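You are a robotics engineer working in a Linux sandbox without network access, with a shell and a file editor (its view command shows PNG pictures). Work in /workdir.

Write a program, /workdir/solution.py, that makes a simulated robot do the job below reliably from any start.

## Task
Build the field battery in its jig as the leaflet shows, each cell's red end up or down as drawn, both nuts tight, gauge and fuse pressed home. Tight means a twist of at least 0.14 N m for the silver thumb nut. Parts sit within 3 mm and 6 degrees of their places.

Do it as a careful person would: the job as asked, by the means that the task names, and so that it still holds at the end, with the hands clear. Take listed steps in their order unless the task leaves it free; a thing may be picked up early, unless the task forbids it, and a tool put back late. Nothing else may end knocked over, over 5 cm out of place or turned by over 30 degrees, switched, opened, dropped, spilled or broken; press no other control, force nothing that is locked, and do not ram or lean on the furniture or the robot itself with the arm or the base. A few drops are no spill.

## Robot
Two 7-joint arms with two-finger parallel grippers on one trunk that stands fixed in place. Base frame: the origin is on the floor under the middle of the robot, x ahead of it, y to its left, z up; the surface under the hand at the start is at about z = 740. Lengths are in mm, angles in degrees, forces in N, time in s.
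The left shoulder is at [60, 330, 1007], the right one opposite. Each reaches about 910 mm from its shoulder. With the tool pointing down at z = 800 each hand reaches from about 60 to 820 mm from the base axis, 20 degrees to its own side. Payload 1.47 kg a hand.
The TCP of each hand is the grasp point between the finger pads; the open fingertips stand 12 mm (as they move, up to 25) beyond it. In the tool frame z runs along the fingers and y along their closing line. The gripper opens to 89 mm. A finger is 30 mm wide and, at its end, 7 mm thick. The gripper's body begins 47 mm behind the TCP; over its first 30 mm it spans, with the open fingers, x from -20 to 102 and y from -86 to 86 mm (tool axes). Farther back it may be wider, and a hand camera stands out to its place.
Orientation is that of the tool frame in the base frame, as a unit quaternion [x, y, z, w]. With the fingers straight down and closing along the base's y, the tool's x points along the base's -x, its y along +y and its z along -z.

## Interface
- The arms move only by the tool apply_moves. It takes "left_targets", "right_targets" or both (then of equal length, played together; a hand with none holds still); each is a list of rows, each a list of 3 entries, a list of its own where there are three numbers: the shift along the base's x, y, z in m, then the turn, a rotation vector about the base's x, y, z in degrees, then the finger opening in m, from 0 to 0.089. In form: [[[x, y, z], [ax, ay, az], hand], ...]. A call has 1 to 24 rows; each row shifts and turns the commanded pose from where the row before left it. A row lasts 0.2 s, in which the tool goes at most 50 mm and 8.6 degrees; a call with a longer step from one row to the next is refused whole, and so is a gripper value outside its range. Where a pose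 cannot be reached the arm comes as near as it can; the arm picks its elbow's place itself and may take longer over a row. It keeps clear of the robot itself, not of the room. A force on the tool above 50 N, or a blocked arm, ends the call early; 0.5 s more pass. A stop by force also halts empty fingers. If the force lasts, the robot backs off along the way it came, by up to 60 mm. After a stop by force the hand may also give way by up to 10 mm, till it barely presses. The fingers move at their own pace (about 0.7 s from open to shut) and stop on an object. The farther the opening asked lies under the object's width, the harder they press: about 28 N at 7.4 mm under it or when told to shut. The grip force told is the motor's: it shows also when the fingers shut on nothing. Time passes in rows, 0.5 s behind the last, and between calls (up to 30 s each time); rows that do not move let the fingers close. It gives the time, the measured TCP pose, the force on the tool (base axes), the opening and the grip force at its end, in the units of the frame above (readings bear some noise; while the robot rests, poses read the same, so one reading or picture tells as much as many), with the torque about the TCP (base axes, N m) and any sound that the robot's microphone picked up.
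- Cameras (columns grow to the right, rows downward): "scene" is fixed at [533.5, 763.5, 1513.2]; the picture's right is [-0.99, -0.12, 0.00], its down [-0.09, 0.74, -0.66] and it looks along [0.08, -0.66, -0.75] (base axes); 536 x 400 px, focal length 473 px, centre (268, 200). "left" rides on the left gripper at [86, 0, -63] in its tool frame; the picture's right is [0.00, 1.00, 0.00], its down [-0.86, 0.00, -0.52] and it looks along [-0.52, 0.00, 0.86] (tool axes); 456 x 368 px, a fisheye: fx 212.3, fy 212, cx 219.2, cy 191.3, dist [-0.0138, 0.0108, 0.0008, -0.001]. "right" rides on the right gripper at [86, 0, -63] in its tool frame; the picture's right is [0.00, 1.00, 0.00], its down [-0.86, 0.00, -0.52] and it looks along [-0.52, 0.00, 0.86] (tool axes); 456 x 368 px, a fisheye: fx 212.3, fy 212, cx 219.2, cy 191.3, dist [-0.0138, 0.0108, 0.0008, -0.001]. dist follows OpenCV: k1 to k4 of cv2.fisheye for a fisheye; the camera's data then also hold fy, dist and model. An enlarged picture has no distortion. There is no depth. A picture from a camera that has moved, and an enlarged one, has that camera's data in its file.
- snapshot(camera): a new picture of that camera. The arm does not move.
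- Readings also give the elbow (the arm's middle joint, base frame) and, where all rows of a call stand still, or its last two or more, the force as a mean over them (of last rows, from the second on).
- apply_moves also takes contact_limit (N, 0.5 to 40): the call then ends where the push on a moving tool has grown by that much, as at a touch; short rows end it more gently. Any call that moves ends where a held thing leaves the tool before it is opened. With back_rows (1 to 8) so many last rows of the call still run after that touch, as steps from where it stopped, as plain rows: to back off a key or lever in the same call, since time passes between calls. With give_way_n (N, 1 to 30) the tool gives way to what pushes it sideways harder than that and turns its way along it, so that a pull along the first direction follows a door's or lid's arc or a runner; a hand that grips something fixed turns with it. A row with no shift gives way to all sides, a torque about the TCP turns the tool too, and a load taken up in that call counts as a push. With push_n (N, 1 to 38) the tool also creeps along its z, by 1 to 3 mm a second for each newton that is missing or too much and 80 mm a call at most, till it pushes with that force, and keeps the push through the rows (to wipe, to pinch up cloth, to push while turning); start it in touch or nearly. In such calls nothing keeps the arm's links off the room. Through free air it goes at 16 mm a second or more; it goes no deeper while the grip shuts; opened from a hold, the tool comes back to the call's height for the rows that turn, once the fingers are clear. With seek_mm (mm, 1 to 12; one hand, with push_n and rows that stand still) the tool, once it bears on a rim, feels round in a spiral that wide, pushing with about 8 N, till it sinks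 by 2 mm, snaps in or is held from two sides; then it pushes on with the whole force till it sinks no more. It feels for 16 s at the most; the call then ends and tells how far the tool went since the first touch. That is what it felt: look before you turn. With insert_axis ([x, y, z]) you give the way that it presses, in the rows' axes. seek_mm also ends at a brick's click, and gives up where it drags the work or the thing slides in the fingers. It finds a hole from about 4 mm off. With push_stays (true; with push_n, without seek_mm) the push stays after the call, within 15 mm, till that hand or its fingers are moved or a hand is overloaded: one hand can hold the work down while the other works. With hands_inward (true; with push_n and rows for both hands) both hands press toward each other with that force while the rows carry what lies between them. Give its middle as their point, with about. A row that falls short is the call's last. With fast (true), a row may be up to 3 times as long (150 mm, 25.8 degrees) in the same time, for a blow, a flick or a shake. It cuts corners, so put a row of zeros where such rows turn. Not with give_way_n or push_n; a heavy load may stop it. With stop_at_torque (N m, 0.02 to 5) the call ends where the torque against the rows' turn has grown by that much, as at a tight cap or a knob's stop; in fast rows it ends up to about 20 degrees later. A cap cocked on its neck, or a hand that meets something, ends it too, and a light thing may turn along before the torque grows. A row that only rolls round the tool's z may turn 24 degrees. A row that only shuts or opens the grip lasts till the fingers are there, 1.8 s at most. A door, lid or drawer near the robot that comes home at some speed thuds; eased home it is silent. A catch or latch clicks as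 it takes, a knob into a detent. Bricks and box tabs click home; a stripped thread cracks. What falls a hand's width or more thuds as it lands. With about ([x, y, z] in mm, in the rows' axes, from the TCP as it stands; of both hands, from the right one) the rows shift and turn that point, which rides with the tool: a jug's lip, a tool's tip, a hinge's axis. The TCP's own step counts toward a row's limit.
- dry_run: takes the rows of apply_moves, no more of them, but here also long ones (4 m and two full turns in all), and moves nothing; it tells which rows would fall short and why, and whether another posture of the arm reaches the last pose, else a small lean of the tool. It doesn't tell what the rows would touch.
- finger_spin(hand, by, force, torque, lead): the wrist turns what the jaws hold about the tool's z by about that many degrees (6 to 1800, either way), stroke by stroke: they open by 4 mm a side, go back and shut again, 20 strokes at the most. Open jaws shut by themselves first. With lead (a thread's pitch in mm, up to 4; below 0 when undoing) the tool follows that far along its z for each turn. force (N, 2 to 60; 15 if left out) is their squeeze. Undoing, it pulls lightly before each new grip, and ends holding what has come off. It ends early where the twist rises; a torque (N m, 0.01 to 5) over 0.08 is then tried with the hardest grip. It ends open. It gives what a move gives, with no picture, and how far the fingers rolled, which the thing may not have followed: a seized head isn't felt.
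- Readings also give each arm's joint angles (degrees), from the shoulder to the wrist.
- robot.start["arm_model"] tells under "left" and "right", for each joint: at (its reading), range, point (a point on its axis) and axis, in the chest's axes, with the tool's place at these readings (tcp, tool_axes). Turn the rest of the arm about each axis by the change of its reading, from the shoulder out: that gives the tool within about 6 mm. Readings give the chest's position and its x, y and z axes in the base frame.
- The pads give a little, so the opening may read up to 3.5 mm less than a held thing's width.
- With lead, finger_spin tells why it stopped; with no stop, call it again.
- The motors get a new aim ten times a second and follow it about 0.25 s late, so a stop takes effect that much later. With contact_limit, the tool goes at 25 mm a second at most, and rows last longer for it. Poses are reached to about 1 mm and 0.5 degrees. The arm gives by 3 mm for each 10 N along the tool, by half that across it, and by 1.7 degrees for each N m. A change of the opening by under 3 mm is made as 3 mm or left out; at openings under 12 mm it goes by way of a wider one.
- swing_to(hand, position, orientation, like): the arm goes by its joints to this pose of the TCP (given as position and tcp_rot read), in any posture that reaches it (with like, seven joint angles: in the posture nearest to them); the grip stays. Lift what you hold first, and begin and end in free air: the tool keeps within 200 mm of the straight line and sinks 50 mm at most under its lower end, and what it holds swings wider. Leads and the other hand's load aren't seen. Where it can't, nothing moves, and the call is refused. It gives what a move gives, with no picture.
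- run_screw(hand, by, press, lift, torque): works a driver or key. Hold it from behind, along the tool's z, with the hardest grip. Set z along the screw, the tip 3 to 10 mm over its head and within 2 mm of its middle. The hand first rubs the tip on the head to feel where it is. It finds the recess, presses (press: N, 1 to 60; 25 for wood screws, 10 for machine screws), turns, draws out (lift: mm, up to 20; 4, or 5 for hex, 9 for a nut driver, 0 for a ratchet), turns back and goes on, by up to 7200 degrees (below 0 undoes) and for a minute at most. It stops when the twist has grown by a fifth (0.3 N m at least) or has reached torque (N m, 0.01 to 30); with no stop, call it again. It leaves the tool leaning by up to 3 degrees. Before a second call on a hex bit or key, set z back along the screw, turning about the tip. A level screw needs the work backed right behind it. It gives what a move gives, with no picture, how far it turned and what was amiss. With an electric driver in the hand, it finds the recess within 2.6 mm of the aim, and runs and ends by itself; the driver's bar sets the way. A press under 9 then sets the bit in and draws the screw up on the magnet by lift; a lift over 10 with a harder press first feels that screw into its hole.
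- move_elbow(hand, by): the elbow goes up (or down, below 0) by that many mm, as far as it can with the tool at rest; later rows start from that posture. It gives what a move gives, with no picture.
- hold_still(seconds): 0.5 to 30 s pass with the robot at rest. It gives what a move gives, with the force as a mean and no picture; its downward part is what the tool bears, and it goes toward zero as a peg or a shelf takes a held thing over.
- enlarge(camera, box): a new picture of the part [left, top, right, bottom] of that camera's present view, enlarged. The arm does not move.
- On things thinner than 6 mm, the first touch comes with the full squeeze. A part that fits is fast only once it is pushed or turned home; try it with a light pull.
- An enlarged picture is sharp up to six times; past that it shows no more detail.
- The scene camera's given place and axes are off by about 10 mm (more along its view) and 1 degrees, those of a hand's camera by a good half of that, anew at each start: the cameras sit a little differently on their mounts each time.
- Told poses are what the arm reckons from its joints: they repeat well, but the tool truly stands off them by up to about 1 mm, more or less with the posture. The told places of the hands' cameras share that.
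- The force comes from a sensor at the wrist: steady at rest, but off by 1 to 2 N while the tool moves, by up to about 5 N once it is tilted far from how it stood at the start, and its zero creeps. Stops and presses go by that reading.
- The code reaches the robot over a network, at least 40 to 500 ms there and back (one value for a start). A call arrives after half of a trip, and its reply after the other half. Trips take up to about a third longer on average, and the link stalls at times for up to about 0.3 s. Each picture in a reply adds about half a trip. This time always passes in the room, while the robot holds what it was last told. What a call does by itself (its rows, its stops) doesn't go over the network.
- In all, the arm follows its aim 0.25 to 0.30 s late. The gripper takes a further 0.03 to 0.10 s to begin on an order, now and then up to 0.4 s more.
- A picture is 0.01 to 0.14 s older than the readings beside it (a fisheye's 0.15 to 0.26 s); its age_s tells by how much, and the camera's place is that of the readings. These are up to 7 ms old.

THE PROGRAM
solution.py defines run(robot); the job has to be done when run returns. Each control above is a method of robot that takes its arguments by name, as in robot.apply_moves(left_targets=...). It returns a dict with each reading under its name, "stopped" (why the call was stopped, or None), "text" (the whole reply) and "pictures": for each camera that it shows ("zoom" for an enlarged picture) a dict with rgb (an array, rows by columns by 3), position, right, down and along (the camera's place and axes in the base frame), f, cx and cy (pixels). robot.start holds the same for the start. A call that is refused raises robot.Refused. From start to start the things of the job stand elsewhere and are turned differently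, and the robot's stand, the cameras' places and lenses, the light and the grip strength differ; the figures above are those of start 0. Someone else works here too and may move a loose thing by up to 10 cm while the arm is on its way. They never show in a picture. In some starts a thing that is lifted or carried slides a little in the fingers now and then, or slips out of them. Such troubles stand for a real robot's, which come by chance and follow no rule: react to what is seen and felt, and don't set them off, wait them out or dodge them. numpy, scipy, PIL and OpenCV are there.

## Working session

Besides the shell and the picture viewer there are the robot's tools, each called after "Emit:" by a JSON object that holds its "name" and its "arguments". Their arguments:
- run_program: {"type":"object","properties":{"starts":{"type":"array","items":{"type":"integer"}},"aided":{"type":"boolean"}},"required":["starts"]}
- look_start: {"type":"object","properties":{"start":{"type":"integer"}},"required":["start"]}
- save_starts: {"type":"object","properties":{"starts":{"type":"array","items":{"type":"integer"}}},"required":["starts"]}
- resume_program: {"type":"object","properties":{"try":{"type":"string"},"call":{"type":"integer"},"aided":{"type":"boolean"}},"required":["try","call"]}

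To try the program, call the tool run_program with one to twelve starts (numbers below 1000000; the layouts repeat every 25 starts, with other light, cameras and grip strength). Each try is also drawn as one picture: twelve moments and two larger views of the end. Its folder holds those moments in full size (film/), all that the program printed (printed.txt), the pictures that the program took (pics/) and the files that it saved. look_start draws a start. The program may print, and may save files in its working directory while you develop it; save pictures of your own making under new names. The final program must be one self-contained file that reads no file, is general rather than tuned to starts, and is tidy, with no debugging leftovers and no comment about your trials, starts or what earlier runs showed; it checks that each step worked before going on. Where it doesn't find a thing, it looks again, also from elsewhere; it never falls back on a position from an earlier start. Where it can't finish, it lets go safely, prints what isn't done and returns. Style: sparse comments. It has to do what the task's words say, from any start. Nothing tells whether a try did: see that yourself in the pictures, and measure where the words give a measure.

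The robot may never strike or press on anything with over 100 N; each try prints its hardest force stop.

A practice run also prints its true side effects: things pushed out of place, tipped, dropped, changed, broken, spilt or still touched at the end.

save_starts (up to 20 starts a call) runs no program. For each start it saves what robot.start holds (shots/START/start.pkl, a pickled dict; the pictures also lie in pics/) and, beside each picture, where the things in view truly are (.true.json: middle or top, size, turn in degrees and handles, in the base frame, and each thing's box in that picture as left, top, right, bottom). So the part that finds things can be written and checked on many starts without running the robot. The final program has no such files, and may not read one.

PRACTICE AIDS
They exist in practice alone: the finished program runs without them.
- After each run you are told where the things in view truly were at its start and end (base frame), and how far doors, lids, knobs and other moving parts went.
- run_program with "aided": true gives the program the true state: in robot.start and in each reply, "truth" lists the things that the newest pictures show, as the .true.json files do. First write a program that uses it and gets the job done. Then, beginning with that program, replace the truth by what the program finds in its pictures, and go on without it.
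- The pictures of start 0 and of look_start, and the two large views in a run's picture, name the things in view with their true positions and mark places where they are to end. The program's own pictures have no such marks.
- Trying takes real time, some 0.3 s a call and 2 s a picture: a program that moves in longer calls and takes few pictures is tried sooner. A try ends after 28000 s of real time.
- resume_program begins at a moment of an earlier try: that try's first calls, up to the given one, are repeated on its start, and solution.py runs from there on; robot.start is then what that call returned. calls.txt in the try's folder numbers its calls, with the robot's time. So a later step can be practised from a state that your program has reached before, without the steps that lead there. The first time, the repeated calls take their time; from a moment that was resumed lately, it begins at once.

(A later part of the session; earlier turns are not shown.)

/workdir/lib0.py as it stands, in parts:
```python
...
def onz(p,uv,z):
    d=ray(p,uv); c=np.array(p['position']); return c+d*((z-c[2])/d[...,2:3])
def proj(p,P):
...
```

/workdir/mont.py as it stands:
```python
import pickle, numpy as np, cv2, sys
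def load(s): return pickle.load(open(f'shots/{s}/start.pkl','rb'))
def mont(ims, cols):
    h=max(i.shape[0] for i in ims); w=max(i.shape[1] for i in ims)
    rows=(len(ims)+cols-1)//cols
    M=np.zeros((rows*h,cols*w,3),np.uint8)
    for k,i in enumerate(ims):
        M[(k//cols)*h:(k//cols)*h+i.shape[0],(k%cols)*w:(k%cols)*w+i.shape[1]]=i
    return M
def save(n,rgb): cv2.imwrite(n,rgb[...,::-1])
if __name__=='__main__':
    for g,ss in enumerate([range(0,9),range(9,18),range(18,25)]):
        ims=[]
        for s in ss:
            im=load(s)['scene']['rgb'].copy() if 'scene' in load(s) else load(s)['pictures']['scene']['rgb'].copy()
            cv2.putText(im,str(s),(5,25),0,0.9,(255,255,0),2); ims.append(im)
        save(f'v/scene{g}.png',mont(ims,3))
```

View /workdir/v/z.png

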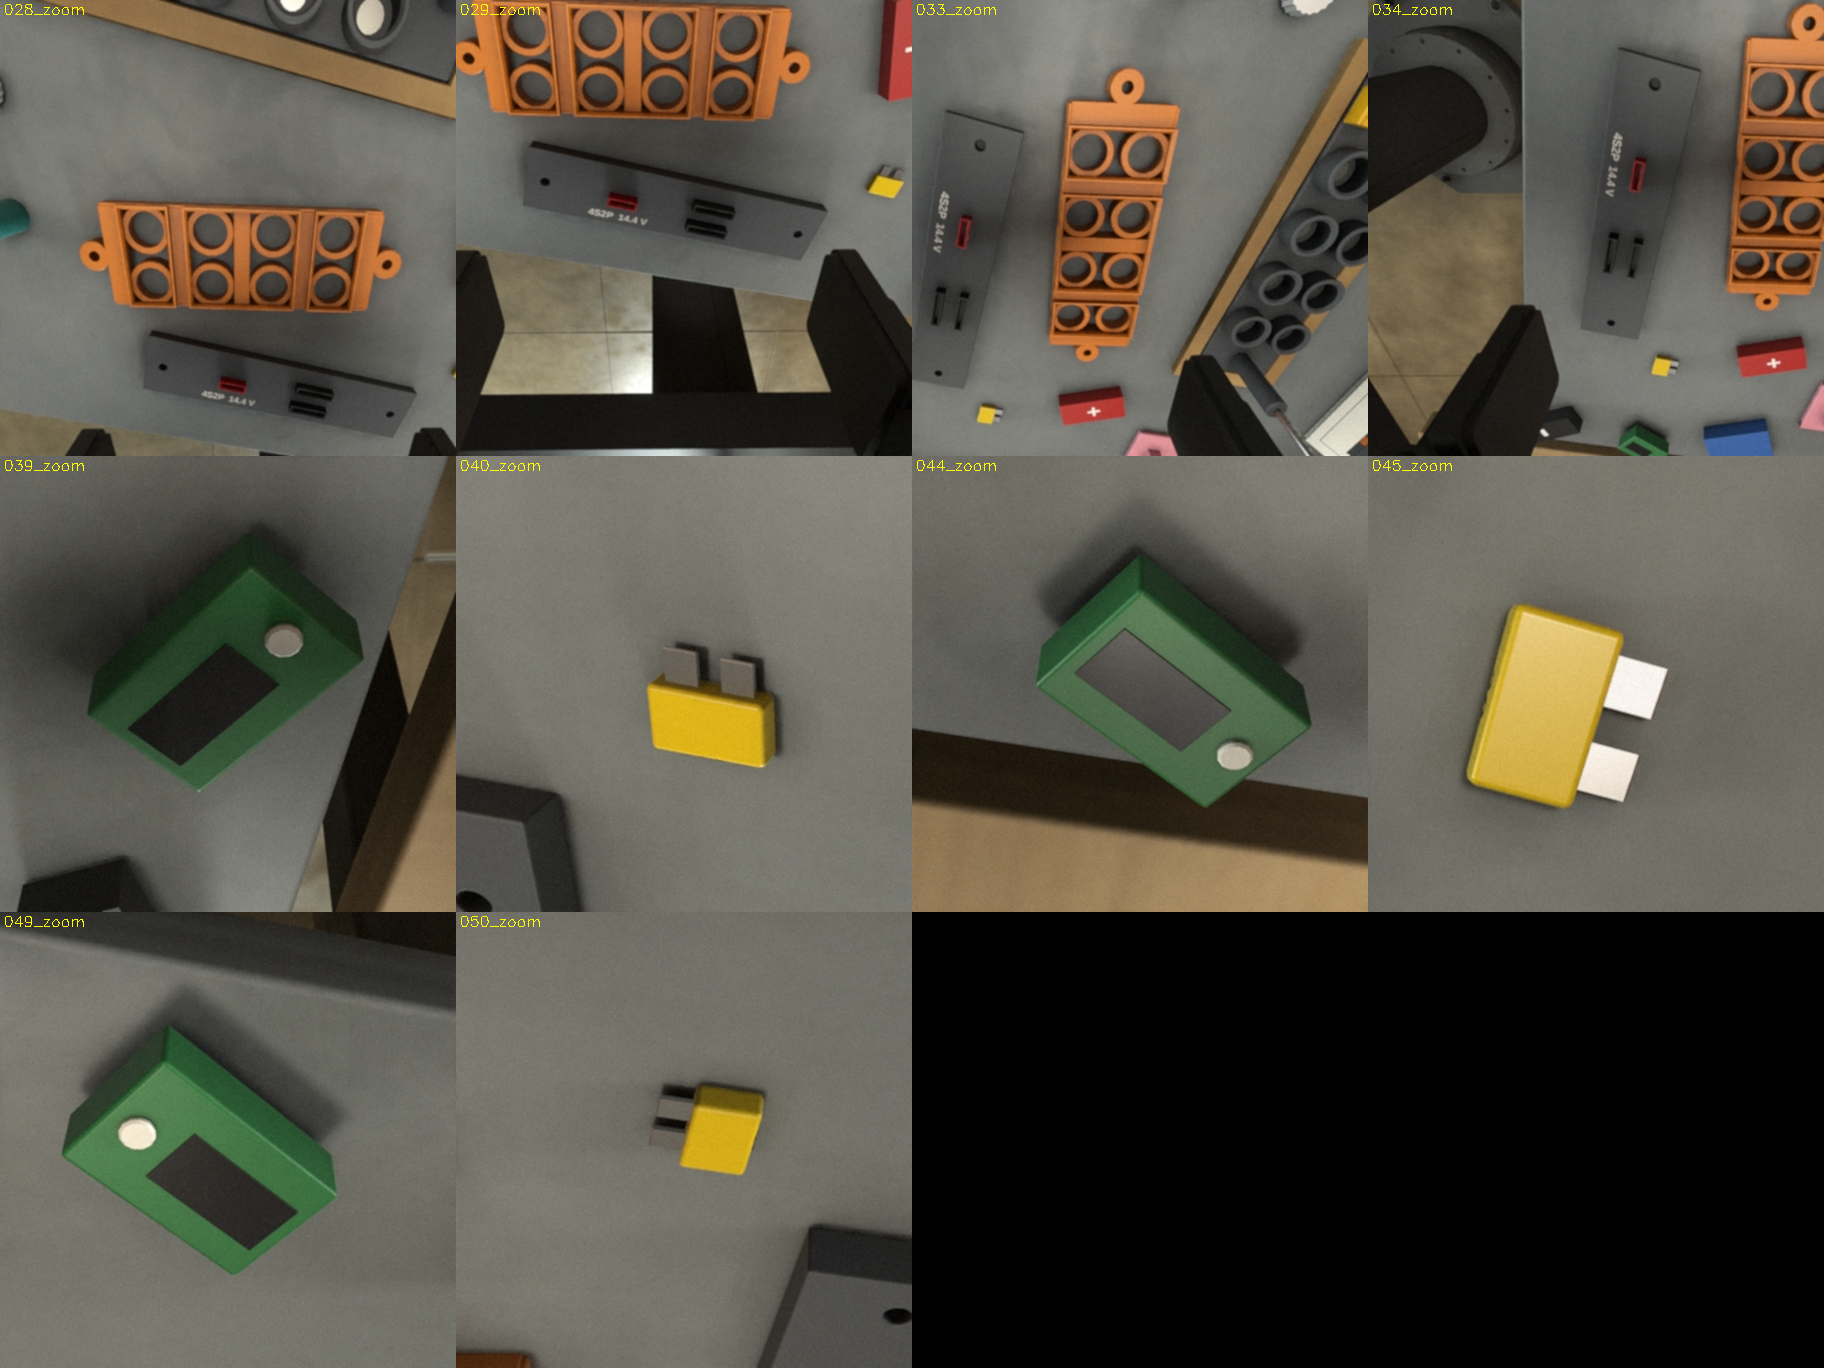

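```bash
cd /workdir; mkdir -p src; cat > src/a_geom.py <<'E'
import numpy as np
import cv2
from scipy.optimize import least_squares
from scipy.spatial.transform import Rotation

X, Y, Z = np.eye(3)


# ---------------------------------------------------------------- geometry

def rot(v):
    return Rotation.from_rotvec(np.radians(v)).as_matrix()


def rotvec(R):
    return np.degrees(Rotation.from_matrix(R).as_rotvec())


def unit(v):
    v = np.asarray(v, float)
    return v / np.maximum(np.linalg.norm(v, axis=-1, keepdims=True), 1e-9)


def norm(v):
    return float(np.linalg.norm(v))


def wrap(angle, period=360):
    return (angle + period / 2) % period - period / 2


def azimuth(v):
    return float(np.degrees(np.arctan2(v[1], v[0])))


def between(a, b):
    return float(np.degrees(np.arccos(np.clip(unit(a) @ unit(b), -1, 1))))


class Pose:
    def __init__(self, p=(0, 0, 0), R=None):
        self.p = np.array(p, float)
        self.R = np.eye(3) if R is None else np.array(R, float)

    def __matmul__(self, other):
        if isinstance(other, Pose):
            return Pose(self.p + self.R @ other.p, self.R @ other.R)
        return np.asarray(other, float) @ self.R.T + self.p

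    @property
    def inv(self):
        return Pose(-self.R.T @ self.p, self.R.T)

    @property
    def yaw(self):
        return azimuth(self.R[:, 0])

    def shifted(self, d):
        return Pose(self.p + d, self.R)

    def nudged(self, v):
        """Moved by six numbers (mm, degrees) in its own axes."""
        return self @ Pose(v[:3], rot(v[3:6]))

    def __repr__(self):
        return f"{np.round(self.p, 1).tolist()} {np.round(rotvec(self.R), 1).tolist()}"


def flat(x, y, z, yaw=0.0):
    return Pose([x, y, z], rot([0, 0, yaw]))


def tool(p, yaw=0.0, tilt=0.0):
    """Fingers down, camera on the side `yaw`; tilt swings the fingers toward the camera's side."""
    return Pose(p, rot([0, 0, yaw]) @ rot([0, -tilt, 0]) @ np.diag([1.0, -1, -1]))

E
cat > src/b_view.py <<'E'

# ---------------------------------------------------------------- pictures

class View:
    """A picture with its camera. `mount` is the camera's own correction to its told place."""

    def __init__(self, pic, mount, hand=None, opening=89.0):
        self.rgb = pic.get("rgb")
        axes = np.array([pic["right"], pic["down"], pic["along"]], float).T
        self.told = Pose(pic["position"], Rotation.from_matrix(axes).as_matrix())
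        self.f = np.array([pic["f"], pic.get("fy", pic["f"])], float)
        self.c = np.array([pic["cx"], pic["cy"]], float) - 0.5
        self.dist = pic["dist"] if pic.get("model") == "fisheye" else None
        self.mount, self.hand, self.opening = mount, hand, opening
        self._tone = None

    @property
    def pose(self):
        return self.told.nudged(self.mount)

    @property
    def tone(self):
        if self._tone is None:
            self._tone = cv2.GaussianBlur(np.log(self.rgb.astype(np.float32) + 25), (0, 0), 0.7)
        return self._tone

    def bend(self, th):
        return 1 + sum(k * th ** (2 * i + 2) for i, k in enumerate(self.dist))

    def project(self, points, pose=None):
        q = (pose or self.pose).inv @ points
        if self.dist is None:
            return self.c + self.f * q[..., :2] / np.maximum(q[..., 2:], 1e-3)
        r = np.maximum(np.linalg.norm(q[..., :2], axis=-1, keepdims=True), 1e-9)
        th = np.arctan2(r, q[..., 2:])
        return self.c + self.f * q[..., :2] * th * self.bend(th) / r

    def ray(self, uv):
        xy = (np.asarray(uv, float) - self.c) / self.f
        z = np.ones(xy.shape[:-1] + (1,))
        if self.dist is not None:
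            th = r = np.maximum(np.linalg.norm(xy, axis=-1, keepdims=True), 1e-9)
            for _ in range(5):
                th = r / self.bend(th)
            xy, z = xy * np.sin(th) / r, np.cos(th)
        return unit(np.concatenate([xy, z], -1) @ self.pose.R.T)

    def at_height(self, uv, z):
        d, eye = self.ray(uv), self.pose.p
        return eye + d * (z - eye[2]) / np.minimum(d[..., 2:], -1e-3)

    def inside(self, uv, margin=2):
        h, w = self.rgb.shape[:2]
        return np.all((uv >= margin) & (uv <= np.array([w, h]) - 1 - margin), -1)

    def sample(self, image, uv):
        uv = np.asarray(uv, np.float32)
        n = uv.size // 2
        grid = np.resize(uv.reshape(-1, 2), (n // 1024 + 1, 1024, 2))
        out = cv2.remap(image, grid, None, cv2.INTER_LINEAR, borderMode=cv2.BORDER_REPLICATE)
        return out.reshape((-1,) + image.shape[2:])[:n].reshape(uv.shape[:-1] + image.shape[2:])


class Shape:
    """Edges to look for, and the boxes and upright tubes that hide them."""

    def __init__(self, step=2.0):
        self.step = step
        self.points, self.tangents = np.zeros((0, 3)), np.zeros((0, 3))
        self.boxes, self.tubes, self.barrels = [], [], []

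    def add(self, points, tangents):
        self.points = np.r_[self.points, points]
        self.tangents = np.r_[self.tangents, np.broadcast_to(tangents, np.shape(points))]
        return self

    def line(self, a, b):
        a, b = np.array(a, float), np.array(b, float)
        n = max(1, int(norm(b - a) / self.step))
        return self.add(a + (b - a) * ((np.arange(n) + 0.9) / (n + 0.8))[:, None], unit(b - a))

    def rect(self, x, y, z, lx, ly):
        c = [[x + i * lx / 2, y + j * ly / 2, z] for i, j in ((1, 1), (-1, 1), (-1, -1), (1, -1))]
        for k in range(4):
            self.line(c[k - 1], c[k])
        return self

    def circle(self, x, y, z, r):
        n = max(12, int(2 * np.pi * r / self.step))
        a = np.arange(n) * 2 * np.pi / n
        return self.add(np.c_[x + r * np.cos(a), y + r * np.sin(a), z + 0 * a], np.c_[-np.sin(a), np.cos(a), 0 * a])

    def solid(self, x, y, lx, ly, z0, z1):
        self.boxes.append(([x - lx / 2, y - ly / 2, z0], [x + lx / 2, y + ly / 2, z1]))
        return self

    def box(self, x, y, lx, ly, z0, z1, foot=True):
        self.rect(x, y, z1, lx, ly).solid(x, y, lx, ly, z0, z1)
        if foot:
            self.rect(x, y, z0, lx, ly)
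        for i in (-0.5, 0.5):
            for j in (-0.5, 0.5):
                self.line([x + i * lx, y + j * ly, z0], [x + i * lx, y + j * ly, z1])
        return self

    def tube(self, x, y, r, z0, z1, bore=0.0, sides=True):
        self.tubes.append((x, y, r, z0, z1, bore))
        if sides:
            self.barrels.append((x, y, r, z0, z1))
        return self

    def edges(self, eye):
        """Edge points and tangents, with the outlines of round parts as seen from `eye`."""
        P, T = [self.points], [self.tangents]
        for x, y, r, z0, z1 in self.barrels:
            d = eye[:2] - [x, y]
            n = max(1, int((z1 - z0) / self.step))
            z = z0 + (z1 - z0) * (np.arange(n) + 0.9) / (n + 0.8)
            for sign in (-1, 1):
                a = np.arctan2(d[1], d[0]) + sign * np.arccos(min(1.0, r / max(norm(d), 1e-6)))
                P.append(np.c_[x + r * np.cos(a) + 0 * z, y + r * np.sin(a) + 0 * z, z])
                T.append(np.tile(Z, (n, 1)))
        return np.concatenate(P), np.concatenate(T)

    def hides(self, P, eye, shrink=0.15):
        d = eye - P
        d = np.where(abs(d) < 1e-6, 1e-6, d)
        hidden = np.zeros(len(P), bool)
        for lo, hi in self.boxes:
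            a, b = (np.array(lo) + shrink - P) / d, (np.array(hi) - shrink - P) / d
            hidden |= np.minimum(a, b).max(1).clip(0) < np.maximum(a, b).min(1).clip(None, 1)
        for x, y, r, z0, z1, bore in self.tubes:
            a, b = (z0 + shrink - P[:, 2]) / d[:, 2], (z1 - shrink - P[:, 2]) / d[:, 2]
            t0, t1 = np.minimum(a, b).clip(0), np.maximum(a, b).clip(None, 1)
            o, e = P[:, :2] - [x, y], d[:, :2]
            tn = np.clip(-(o * e).sum(1) / (e * e).sum(1), t0, np.maximum(t0, t1))
            near, r0, r1 = (np.linalg.norm(o + e * t[:, None], axis=1) for t in (tn, t0, t1))
            hidden |= (t0 < t1) & (near < r - shrink) & (np.maximum(r0, r1) > bore + shrink * (bore > 0))
        return hidden


def visible_edges(view, shape, pose, covers=()):
    """Which of the shape's edge points the view can see, with their pixels and picture normals."""
    cam = view.pose
    eye = pose.inv @ cam.p
    P, T = shape.edges(eye)
    world = pose @ P
    uv = view.project(world, cam)
    along = view.project(pose @ (P + 0.1 * T), cam) - uv
    length = np.linalg.norm(along, axis=1)
    depth = (cam.inv @ world)[:, 2]
    ok = view.inside(uv, 3) & (depth > 20) & (length > 0.03 * view.f[0] / np.linalg.norm(world - cam.p, axis=1))
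    ok[ok] = ~shape.hides(P[ok], eye)
    for cover, place in covers:
        ok[ok] = ~cover.hides(place.inv @ world[ok], place.inv @ cam.p)
    along = unit(along)
    return P, ok, uv, np.c_[-along[:, 1], along[:, 0]]


def edge_profile(view, uv, normal, reach):
    """Edge strength along each normal, in half pixels from -reach to reach."""
    s = np.arange(-2 * reach - 2, 2 * reach + 3) / 2
    side = np.c_[normal[:, 1], -normal[:, 0]]
    line = uv[:, None] + normal[:, None] * s[:, None]
    tone = sum(view.sample(view.tone, line + k * side[:, None]) for k in (-1.5, 0, 1.5)) / 3
    return s[1:-1], np.linalg.norm(tone[:, 2:] - tone[:, :-2], axis=-1)


def match_edges(view, uv, normal, reach, least=0.02):
    """Offset of the likeliest edge from each pixel, and a weight (0 where there is none)."""
    s, g = edge_profile(view, uv, normal, reach)
    mid = g[:, 1:-1]
    peak = (mid >= g[:, :-2]) & (mid > g[:, 2:]) & (mid > least)
    merit = np.where(peak, np.sqrt(mid) * np.exp(-0.5 * (s[1:-1] / (0.6 * reach)) ** 2), 0)
    k, i = merit.argmax(1), np.arange(len(uv))
    a, b, c = g[i, k], g[i, k + 1], g[i, k + 2]
    offset = s[k + 1] + 0.25 * (a - c) / np.minimum(a - 2 * b + c, -1e-6)
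    found = merit[i, k] > 0
    return np.where(found, offset, 0), np.where(found, np.minimum(1, b / 0.1), 0)

E
cat > dev.py <<'E'
import glob,pickle,sys,os,json
for f in sorted(glob.glob('/workdir/src/*.py')): exec(compile(open(f).read(),f,'exec'))
from mont import mont,save,load
np.set_printoptions(precision=2,suppress=True,linewidth=200)
def rundir(n): return glob.glob(f'/workdir/runs/{n:03d}*')[0]
def getlog(n): return pickle.load(open(rundir(n)+'/log.pkl','rb'))
def draw(view,items,scale=2,covers=()):
    im=cv2.resize(view.rgb,None,fx=scale,fy=scale,interpolation=cv2.INTER_CUBIC)
    for sh,po in items:
        P,ok,uv,n=visible_edges(view,sh,po,covers)
        for u in uv[ok]: cv2.circle(im,tuple(np.round(((u+.5)*scale-.5)*8).astype(int)),6,(0,255,255),-1,cv2.LINE_AA,3)
    return im
def ortho(view,pose,xr,yr,res=0.25):
    xs=np.arange(xr[0],xr[1],res); ys=np.arange(yr[1],yr[0],-res)
    G=np.stack(np.meshgrid(xs,ys),-1); G=np.concatenate([G,0*G[...,:1]],-1)
    return cv2.remap(view.rgb,view.project(pose@G).astype(np.float32),None,cv2.INTER_CUBIC)
def geofit(obs,make,par,free,x0,poses,mounts,reaches=(6,4,3,2,2),prior=None):
    """obs: [(view,key)], make(par,key)->Shape; poses(x,key)->Pose ; mounts: list of arrays being fitted"""
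    par=dict(par); x=np.array(x0,float); nx=len(x); nf=len(free)
    for reach in reaches:
        M=[]
        for v,k in obs:
            sh=make(par,k); P,ok,uv,n=visible_edges(v,sh,poses(x,k))
            off,w=match_edges(v,uv[ok],n[ok],reach); M.append((ok,uv[ok]+n[ok]*off[:,None],n[ok],w))
        def res(z):
            p=dict(par); p.update(zip(free,z[nx:nx+nf])); out=[]
            for i,m in enumerate(mounts): m[:]=z[nx+nf+6*i:nx+nf+6*i+6]
            shs={}
            for (v,k),(ok,t,n,w) in zip(obs,M):
                if k not in shs: shs[k]=make(p,k)
                po=poses(z[:nx],k); P,_=shs[k].edges(po.inv@v.pose.p)
                out.append((((v.project(po@P[ok])-t)*n).sum(1)*np.sqrt(w))[w>0] if len(P)==len(ok) else np.zeros((w>0).sum()))
            return np.r_[np.concatenate(out),0.3*(z-z0)]
        z0=np.r_[x,[par[f] for f in free],np.ravel(mounts)]
        r=least_squares(res,z0,loss='cauchy',f_scale=reach/4,max_nfev=15); e=res(r.x)
        x=r.x[:nx]; par.update(zip(free,r.x[nx:nx+nf]))
    print('med',np.median(abs(e)).round(2),'n',len(e),'x',x,'mounts',mounts,{k:round(float(par[k]),2) for k in free})
    return par,x
E
cat > t1.py <<'E'
from dev import *
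L=getlog(7); m=np.zeros(6)
V=[View(l[2],m) for l in L]
pts={0:{'A':(48,146),'B':(360,214),'sR':(22,281),'sL':(342,338),'c':(130,203),'d':(277,235),'e':(265,272),'f':(125,245)},
3:{'B':(216,81),'C':(341,111),'D':(258,364),'A':(167,349),'sL':(290,186),'sR':(214,431),'d':(236,186),'c':(206,316),'f':(242,319)},
6:{'C':(106,141),'D':(421,222),'A':(373,324),'B':(103,264),'sL':(95,251),'sR':(429,325),'e':(186,208),'d':(180,254),'f':(336,243),'c':(321,286)},
9:{'A':(327,34),'B':(241,328),'C':(144,312),'sR':(261,75),'sL':(187,386),'c':(260,131),'f':(212,120),'e':(183,268),'d':(223,275)}}
names=sorted({k for d in pts.values() for k in d})
def res(z):
    m[:]=z[:6]; P=dict(zip(names,z[6:].reshape(-1,3)))
    return np.r_[np.concatenate([V[i].project(P[k])-uv for i,d in pts.items() for k,uv in d.items()]),z[:3]/10,z[3:6]/1]
r=least_squares(res,np.r_[np.zeros(6),np.tile([700,100,760.],len(names))]);e=res(r.x)
print(m,np.std(e));P=dict(zip(names,r.x[6:].reshape(-1,3)))
c=(P['A']+P['B']+P['C']+P['D'])/4; J=flat(c[0],c[1],740,azimuth(P['A']-P['B']+P['D']-P['C'])); print(J)
for k in names: print(k,J.inv@P[k])
E
python3 t1.py
```

```text
[-0.2   2.95  0.45  0.23 -0.02  0.2 ] 0.9739999833545284
[708.4, 79.6, 740.0] [-0.0, -0.0, -102.7]
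A [113.34 -41.71  -1.81]
B [-111.2   -41.46   -3.07]
C [-111.59   41.46   -2.25]
D [109.44  41.71   3.78]
c [ 54.76 -16.47  11.78]
d [-53.05 -15.87  10.27]
e [-53.37  15.31  10.6 ]
f [54.4  15.03 11.09]
sL [-85.07   0.07  98.6 ]
sR [87.29 -0.53 98.35]
```

```bash
cd /workdir; cat > t2.py <<'E'
from dev import *
L=getlog(7); m=np.array([-0.2,2.95,0.45,0.23,-0.02,0.2])
V=[View(l[2],m) for l in L]
def make(p,k):
    s=Shape(2.0)
    if k=='jig':
        s.rect(0,0,p['zw'],p['LX'],p['LY']).rect(0,0,p['zw'],p['lx'],p['ly'])
        for i in(-1.5,-.5,.5,1.5):
            for j in(-.5,.5):
                x,y=i*p['px'],j*p['py']
                s.circle(x,y,p['zc'],p['ro']).circle(x,y,p['zc'],p['ri']).tube(x,y,p['ro'],p['zb'],p['zc'],p['ri'],False).circle(x,y,p['zb'],p['rd'])
        for i in(-1,1):
            x=i*p['xs']; s.tube(x,0,p['rp'],p['zb'],p['zp']).circle(x,0,p['zp'],p['rp']).tube(x,0,p['rs'],p['zp'],p['zs']).circle(x,0,p['zs'],p['rs']*.9)
    if k=='nut': s.circle(0,0,12,p['rn']).circle(0,0,12,p['rh'])
    return s
par=dict(zw=0,LX=224,LY=84,lx=200,ly=60,px=36,py=31,zc=11,ro=13,ri=9.6,zb=1,rd=6,xs=86,rp=6.5,zp=50,rs=2.5,zs=98,rn=10.5,rh=2.5)
def poses(x,k): return flat(x[0],x[1],740,x[2]) if k=='jig' else flat(x[3],x[4],740)
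obs=[(v,'jig') for v in V[:12]]
x=[708.4,79.6,-102.7,657,218]
par,x=geofit(obs,make,par,[k for k in par if k not in('zw','rn','rh')],x,poses,[m],(10,6,4,3,2))
obs+=[(V[i],'nut') for i in(0,1,3,6,7,9,10)]
par,x=geofit(obs,make,par,list(par),x,poses,[m],(8,5,3,2,2))
save('v/z.png',mont([draw(V[i],[(make(par,k),poses(x,k)) for k in('jig','nut')],2) for i in(1,5,7,10)],2))
E
python3 t2.py
```

```text
med 0.0 n 10348 x [ 708.4   79.6 -102.7  657.   218. ] mounts [array([-0.2 ,  2.95,  0.45,  0.23, -0.02,  0.2 ])] {'LX': 224.0, 'LY': 84.0, 'lx': 200.0, 'ly': 60.0, 'px': 36.0, 'py': 31.0, 'zc': 11.0, 'ro': 13.0, 'ri': 9.6, 'zb': 1.0, 'rd': 6.0, 'xs': 86.0, 'rp': 6.5, 'zp': 50.0, 'rs': 2.5, 'zs': 98.0}
med 0.0 n 10317 x [ 708.2    79.08 -102.65  657.53  218.36] mounts [array([-0.11,  3.55, -1.18,  0.22,  0.05,  0.01])] {'zw': -1.74, 'LX': 1285.46, 'LY': 84.01, 'lx': 202.27, 'ly': 12.23, 'px': 36.14, 'py': 31.13, 'zc': 12.14, 'ro': 12.98, 'ri': 9.46, 'zb': 0.0, 'rd': 6.25, 'xs': 86.37, 'rp': 6.64, 'zp': 51.13, 'rs': 2.21, 'zs': 98.88, 'rn': 9.87, 'rh': 2.97}
```

View /workdir/v/z.png

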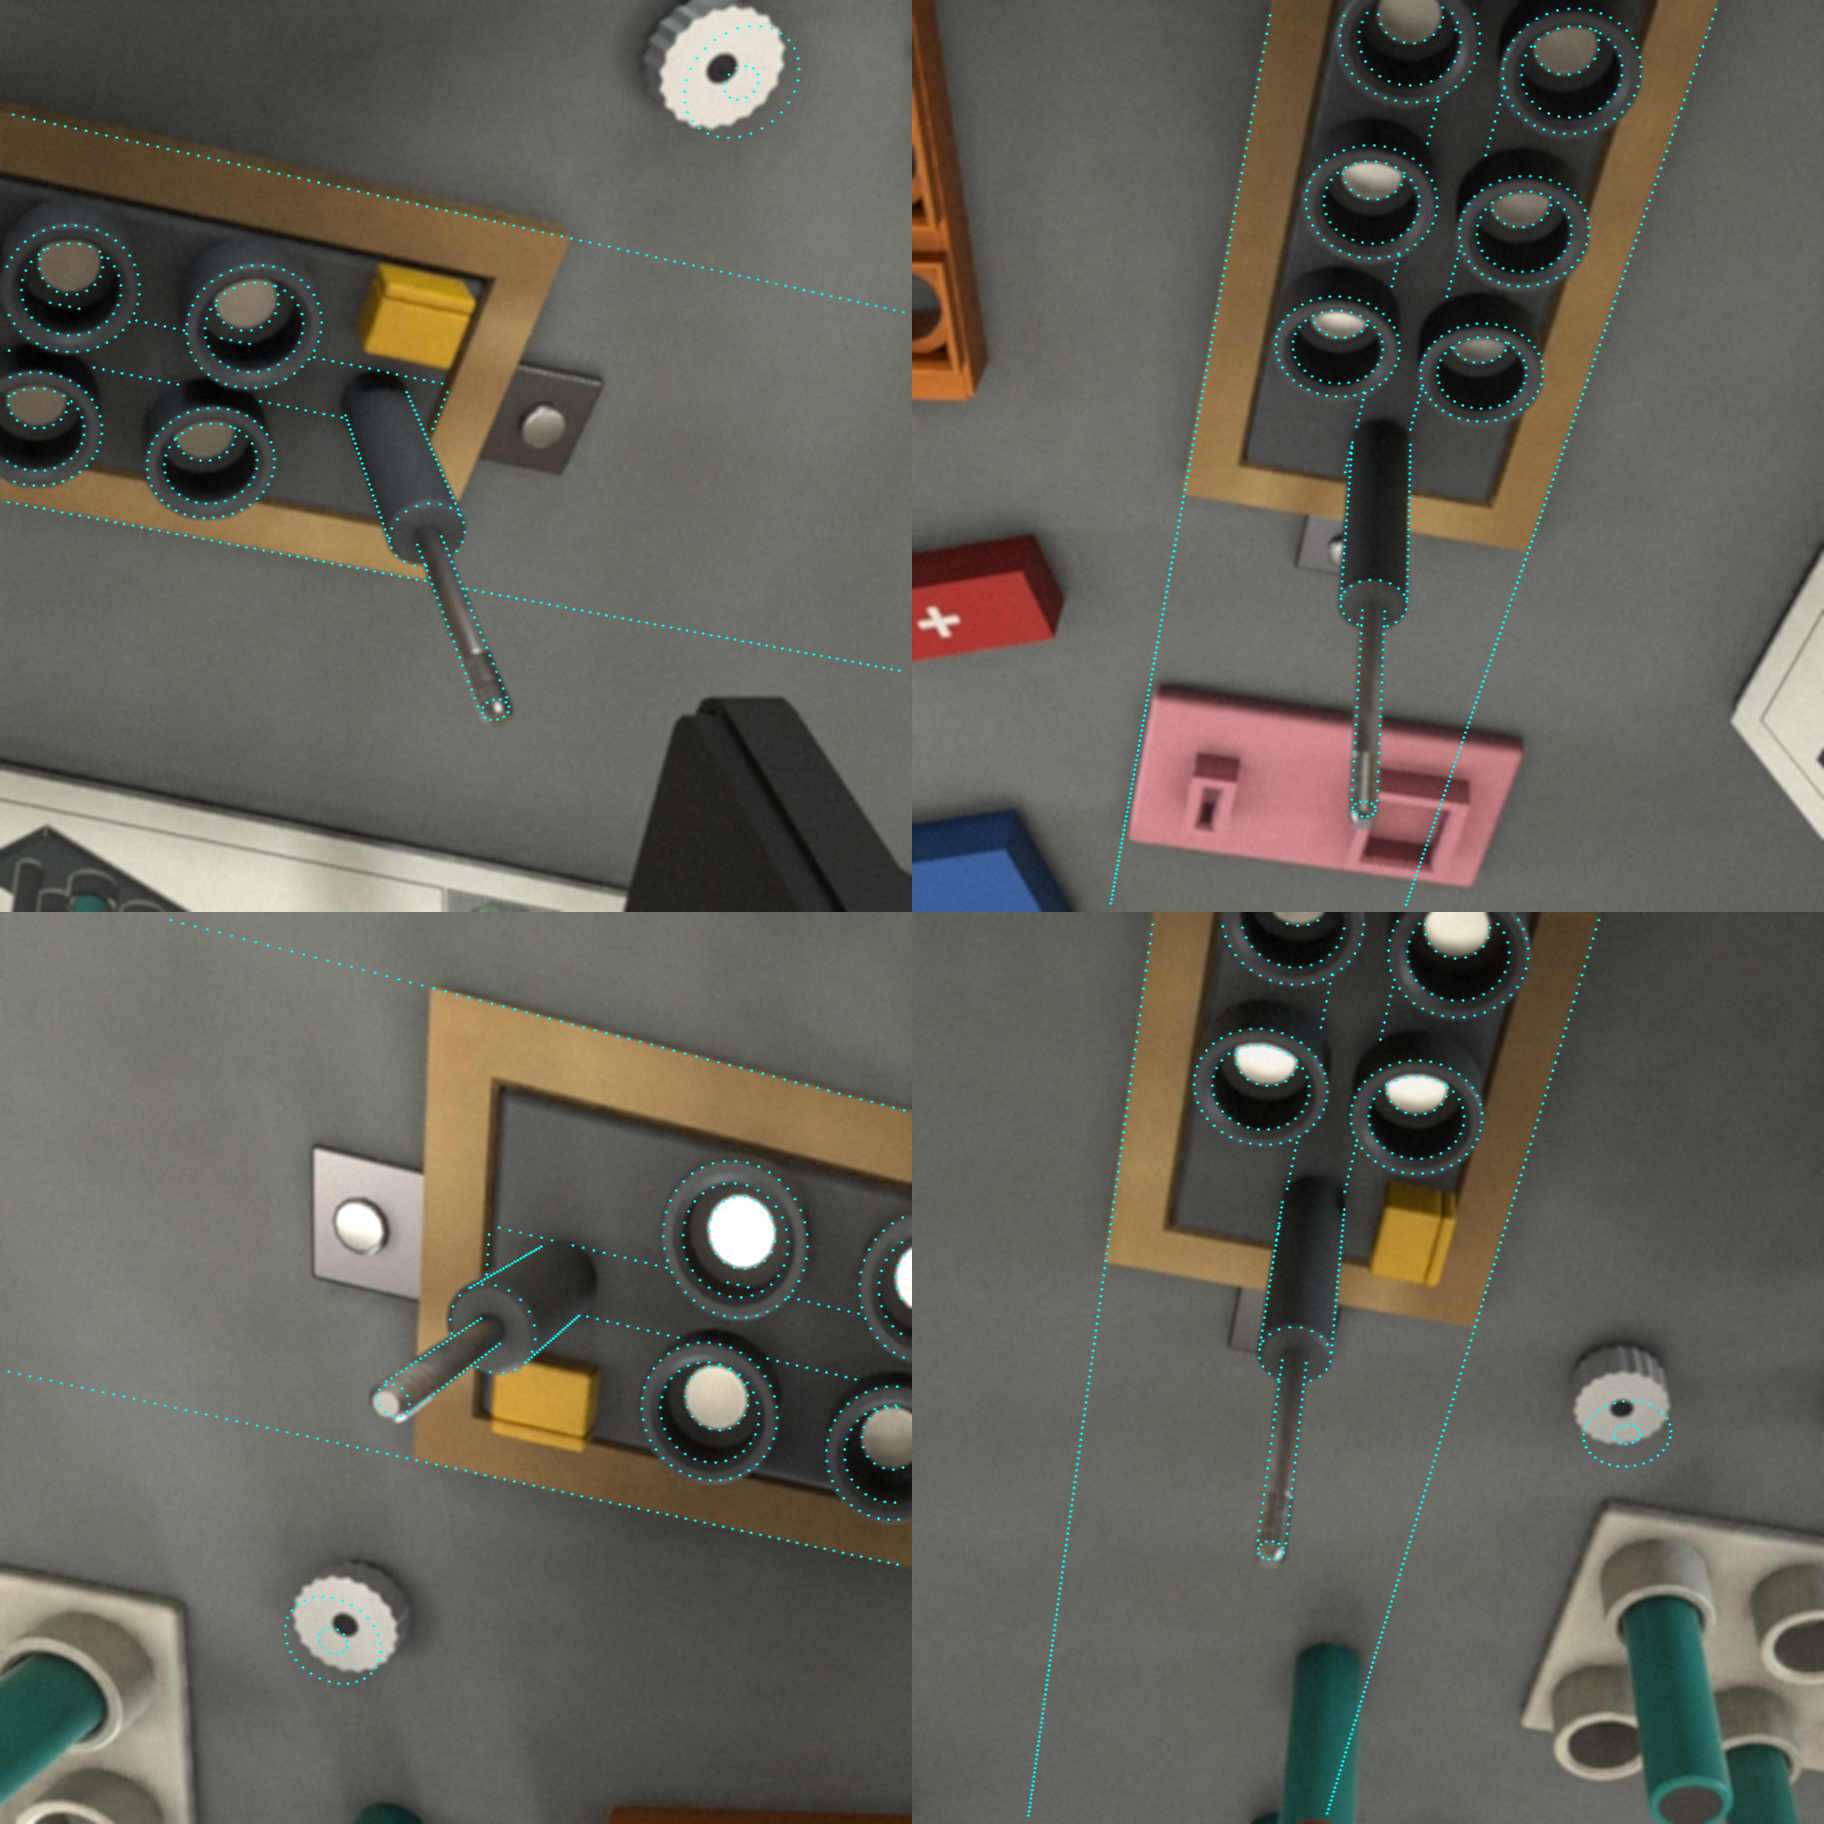

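```bash
cd /workdir; python3 - <<'E'
s=open('dev.py').read()
s=s.replace('''def geofit(''','''import builtins
class Cnt:
    rec=None; i=0; mode=None
    def __call__(s,v):
        if s.mode=='rec': s.rec.append(builtins.int(v)); return s.rec[-1]
        if s.mode=='play': s.i+=1; return s.rec[s.i-1]
        return builtins.int(v)
CNT=Cnt()
def frozen(fn,rec,mode):
    g=globals(); g['int']=CNT; CNT.rec=rec; CNT.i=0; CNT.mode=mode
    try: return fn()
    finally: del g['int']
def geofit(''')
s=s.replace('''            off,w=match_edges(v,uv[ok],n[ok],reach); M.append((ok,uv[ok]+n[ok]*off[:,None],n[ok],w))''','''            RS[k]=[]; frozen(lambda:make(par,k),RS[k],'rec'); RE[k]=[]; frozen(lambda:sh.edges(np.ones(3)*99),RE[k],'rec')
            off,w=match_edges(v,uv[ok],n[ok],reach) if ok.any() else (np.zeros(0),np.zeros(0)); M.append((ok,uv[ok]+n[ok]*off[:,None],n[ok],w))''')
s=s.replace("        M=[]\n","        M=[]; RS={}; RE={}\n")
s=s.replace("shs[k]=make(p,k)","shs[k]=frozen(lambda:make(p,k),RS[k],'play')")
s=s.replace("P,_=shs[k].edges(po.inv@v.pose.p)","eye=po.inv@v.pose.p; P,_=frozen(lambda:shs[k].edges(eye),RE[k],'play')")
s=s.replace(" if len(P)==len(ok) else np.zeros((w>0).sum()))",")")
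open('dev.py','w').write(s)
E
cat > t2.py <<'E'
from dev import *
L=getlog(7); m=np.array([-0.2,3.5+3.1,-1.2-5.1,0.23,0.05,0.0])
V=[View(l[2],m) for l in L]
def make(p,k):
    s=Shape(2.0)
    if k=='jig':
        s.rect(0,0,p['zw'],p['LX'],p['LY']).rect(0,0,p['zw'],p['lx'],p['ly'])
        for i in(-1.5,-.5,.5,1.5):
            for j in(-.5,.5):
                x,y=i*p['px'],j*p['py']
                s.circle(x,y,p['zc'],p['ro']).circle(x,y,p['zc'],p['ri']).tube(x,y,p['ro'],p['zb'],p['zc'],p['ri'],False).circle(x,y,p['zb'],p['rd'])
        for i in(-1,1):
            x=i*p['xs']; s.tube(x,0,p['rp'],p['zb'],p['zp']).circle(x,0,p['zp'],p['rp']).tube(x,0,p['rs'],p['zp'],p['zs']).circle(x,0,p['zs'],p['rs']*.8)
    if k=='nut': s.circle(0,0,12,p['rn']).circle(0,0,12,p['rh'])
    return s
par=dict(zw=4.3,LX=222,LY=84,lx=200,ly=60,px=36,py=31,zc=18,ro=13,ri=9.5,zb=6,rd=6,xs=86,rp=6.5,zp=57,rs=2.3,zs=105,rn=10.5,rh=2.5)
def poses(x,k): return flat(x[0],x[1],740,x[2]) if k=='jig' else flat(x[3],x[4],740)
obs=[(v,'jig') for v in V[:12]]
x=[708.4,79.2,-102.7,657,218]
obs+=[(V[i],'nut') for i in(0,1,3,4,6,7,9,10)]
par,x=geofit(obs,make,par,list(par),x,poses,[m],(8,5,3,2,2))
save('v/z.png',mont([draw(V[i],[(make(par,k),poses(x,k)) for k in('jig','nut')],1.5) for i in(1,5,7,10)],4))
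F=flat(573,91,758,88); Ld=flat(478,65,750,-104)
save('v/y.png',mont([ortho(V[i],F,(-105,105),(-40,40),.25) for i in (12,14)]+[ortho(V[i],Ld,(-105,105),(-40,40),.25) for i in (13,15)],2))
E
time python3 t2.py
```

```text
med 0.29 n 12026 x [ 707.93   78.82 -102.83  657.94  218.23] mounts [array([-0.33,  8.06, -7.82,  0.24,  0.1 ,  0.19])] {'zw': 7.1, 'LX': 226.48, 'LY': 83.8, 'lx': 199.66, 'ly': 61.1, 'px': 36.1, 'py': 31.14, 'zc': 21.22, 'ro': 13.15, 'ri': 9.37, 'zb': 8.45, 'rd': 6.27, 'xs': 86.43, 'rp': 6.85, 'zp': 59.22, 'rs': 2.45, 'zs': 108.38, 'rn': 10.95, 'rh': 2.35}
real	0m8.592s
user	0m12.125s
sys	0m0.169s
```

View /workdir/v/y.png

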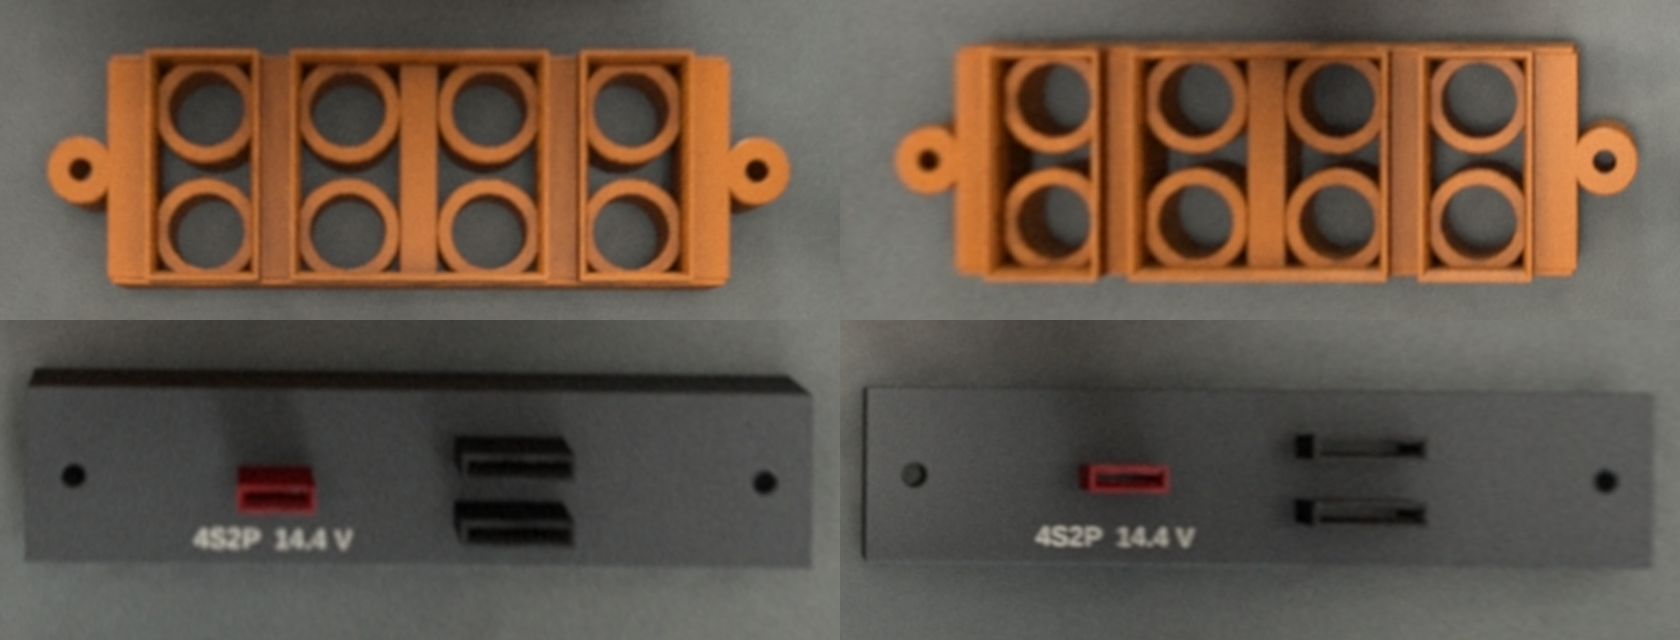

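```bash
cd /workdir; cat > t3.py <<'E'
from dev import *
L=getlog(7); m=np.array([-0.33,8.06,-7.82,0.24,0.1,0.19]); mr=np.zeros(6)
V=[View(l[2],m if l[1]=='left' else mr) for l in L]
def make(p,k):
    s=Shape(2.0)
    if k=='jig':
        s.rect(0,0,p['zw'],p['lx'],p['ly'])
        for i in(-1.5,-.5,.5,1.5):
            for j in(-.5,.5):
                x,y=i*p['px'],j*p['py']
                s.circle(x,y,p['zc'],p['ro']).circle(x,y,p['zc'],p['ri']).tube(x,y,p['ro'],p['zb'],p['zc'],p['ri'],False).circle(x,y,p['zb'],p['rd'])
        for i in(-1,1):
            x=i*p['xs']; s.tube(x,0,p['rp'],p['zb'],p['zp']).circle(x,0,p['zp'],p['rp']).tube(x,0,p['rs'],p['zp'],p['zs']).circle(x,0,p['zs'],p['rs']*.8)
    if k=='nut': s.circle(0,0,p['nz'],p['rn']).circle(0,0,p['nz'],p['rh'])
    if k=='frame':
        for i in(-1.5,-.5,.5,1.5):
            for j in(-.5,.5):
                x,y=i*p['fpx'],j*p['fpy']
                s.circle(x,y,p['fz'],p['fro']).circle(x,y,p['fz'],p['fri'])
        for i in(-1,1):
            s.circle(i*p['fe'],0,p['fez'],p['feh']).circle(i*p['fe'],0,p['fez'],p['fer'])
        for x,l in((-p['fx1'],p['fl1']),(p['fx1'],p['fl1']),(0,p['fl2'])):
            s.rect(x,0,p['fzt'],l,p['fw']).rect(x,0,p['fzt'],l-2*p['ft'],p['fw']-2*p['ft'])
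            for j in(-1,1): s.solid(x,j*(p['fw']-p['ft'])/2,l,p['ft'],0,p['fzt']).solid(x+j*(l-p['ft'])/2,0,p['ft'],p['fw'],0,p['fzt'])
        for i in(-1,1): s.line([i*p['fxe'],-27,p['fze']],[i*p['fxe'],-9,p['fze']]).line([i*p['fxe'],27,p['fze']],[i*p['fxe'],9,p['fze']])
    if k=='lid':
        s.box(0,0,p['llx'],p['lly'],0,p['lz'])
        for i in(-1,1): s.circle(i*p['lh'],0,p['lz'],p['lhr']).box(p['hx'],i*p['hy'],p['hlx'],p['hly'],p['lz'],p['hz']).rect(p['hx'],i*p['hy'],p['hz'],p['hix'],p['hiy'])
        s.box(p['sx'],0,p['slx'],p['sly'],p['lz'],p['sz']).rect(p['sx'],0,p['sz'],p['six'],p['siy'])
    if k=='gauge':
        s.box(0,0,p['gx'],p['gy'],p['g0'],p['g1']).rect(p['dx'],0,p['g1']+.2,p['dlx'],p['dly']).circle(p['ex'],0,p['ez'],p['er'])
    if k=='fuse':
        s.box(p['ux'],0,p['ulx'],p['uly'],0,p['uz'])
        for i in(-1,1): s.rect(p['bx'],i*p['by'],p['bz'],p['blx'],p['bly'])
    return s
par={'zw': 7.1, 'lx': 199.66, 'ly': 61.1, 'px': 36.1, 'py': 31.14, 'zc': 21.22, 'ro': 13.15, 'ri': 9.37, 'zb': 8.45, 'rd': 6.27, 'xs': 86.43, 'rp': 6.85, 'zp': 59.22, 'rs': 2.45, 'zs': 108.38, 'rn': 10.95, 'rh': 2.35,'nz':12,
'fpx':36,'fpy':31,'fz':13,'fro':13,'fri':9.7,'fe':86.3,'fez':13,'feh':2.9,'fer':8.2,'fx1':54,'fl1':28,'fl2':64,'fzt':18,'fw':58,'ft':2,'fxe':79,'fze':13,
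'llx':196,'lly':44,'lz':10,'lh':86.3,'lhr':2.9,'hx':24,'hy':8,'hlx':28,'hly':6,'hz':18,'hix':24,'hiy':2.5,'sx':-34,'slx':20,'sly':7,'sz':18,'six':17,'siy':3}
def poses(x,k):
    i=['jig','nut','frame','lid'].index(k)*3; return flat(x[i],x[i+1],740,x[i+2])
if __name__=='__main__':
  obs=[(v,'jig') for v in V[:12]]+[(V[i],'nut') for i in(0,1,3,4,6,7,9,10)]+[(V[i],'frame') for i in(0,3,6,9,12,13,14,15)]+[(V[i],'lid') for i in(12,13,14,15)]
  x=[707.93,78.82,-102.83,657.9,218.2,0,573,91,88,478,65,-104]
  par,x=geofit(obs,make,par,[],x,poses,[m],(6,4))
  par,x=geofit(obs,make,par,[k for k in par if k not in('fzt',)],x,poses,[m],(4,3,2,2))
  save('v/z.png',mont([draw(V[i],[(make(par,k),poses(x,k)) for k in('frame','lid')],2) for i in(13,14)],2))
E
time python3 t3.py
```

```text
med 0.48 n 20060 x [ 707.9    78.88 -102.75  657.84  218.08   -0.05  573.96   90.78   87.97  478.76   65.27 -104.36] mounts [array([-0.47,  7.92, -7.52,  0.22,  0.13,  0.14])] {}
med 0.38 n 19508 x [ 707.89   78.93 -102.74  657.86  217.88   -0.06  574.15   90.7    87.99  478.75   64.84 -104.37] mounts [array([-0.44,  8.73, -8.34,  0.24,  0.14,  0.13])] {'zw': 8.73, 'lx': 199.08, 'ly': 60.9, 'px': 36.01, 'py': 31.05, 'zc': 22.71, 'ro': 13.1, 'ri': 9.34, 'zb': 9.93, 'rd': 6.26, 'xs': 86.18, 'rp': 6.84, 'zp': 60.61, 'rs': 2.41, 'zs': 110.14, 'rn': 10.92, 'rh': 2.35, 'nz': 13.48, 'fpx': 36.03, 'fpy': 30.8, 'fz': 14.83, 'fro': 13.34, 'fri': 9.43, 'fe': 86.02, 'fez': 14.82, 'feh': 2.52, 'fer': 8.42, 'fx1': 53.96, 'fl1': 26.71, 'fl2': 62.01, 'fw': 56.75, 'ft': 0.73, 'fxe': 79.06, 'fze': 15.16, 'llx': 196.2, 'lly': 43.27, 'lz': 11.02, 'lh': 86.47, 'lhr': 2.56, 'hx': -1.13, 'hy': 7.85, 'hlx': -17.56, 'hly': 5.92, 'hz': 19.66, 'hix': 22.08, 'hiy': 5.18, 'sx': -36.44, 'slx': 17.23, 'sly': 6.61, 'sz': 19.66, 'six':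 16.36, 'siy': 3.31}
real	0m47.804s
user	0m58.229s
sys	0m0.421s
```

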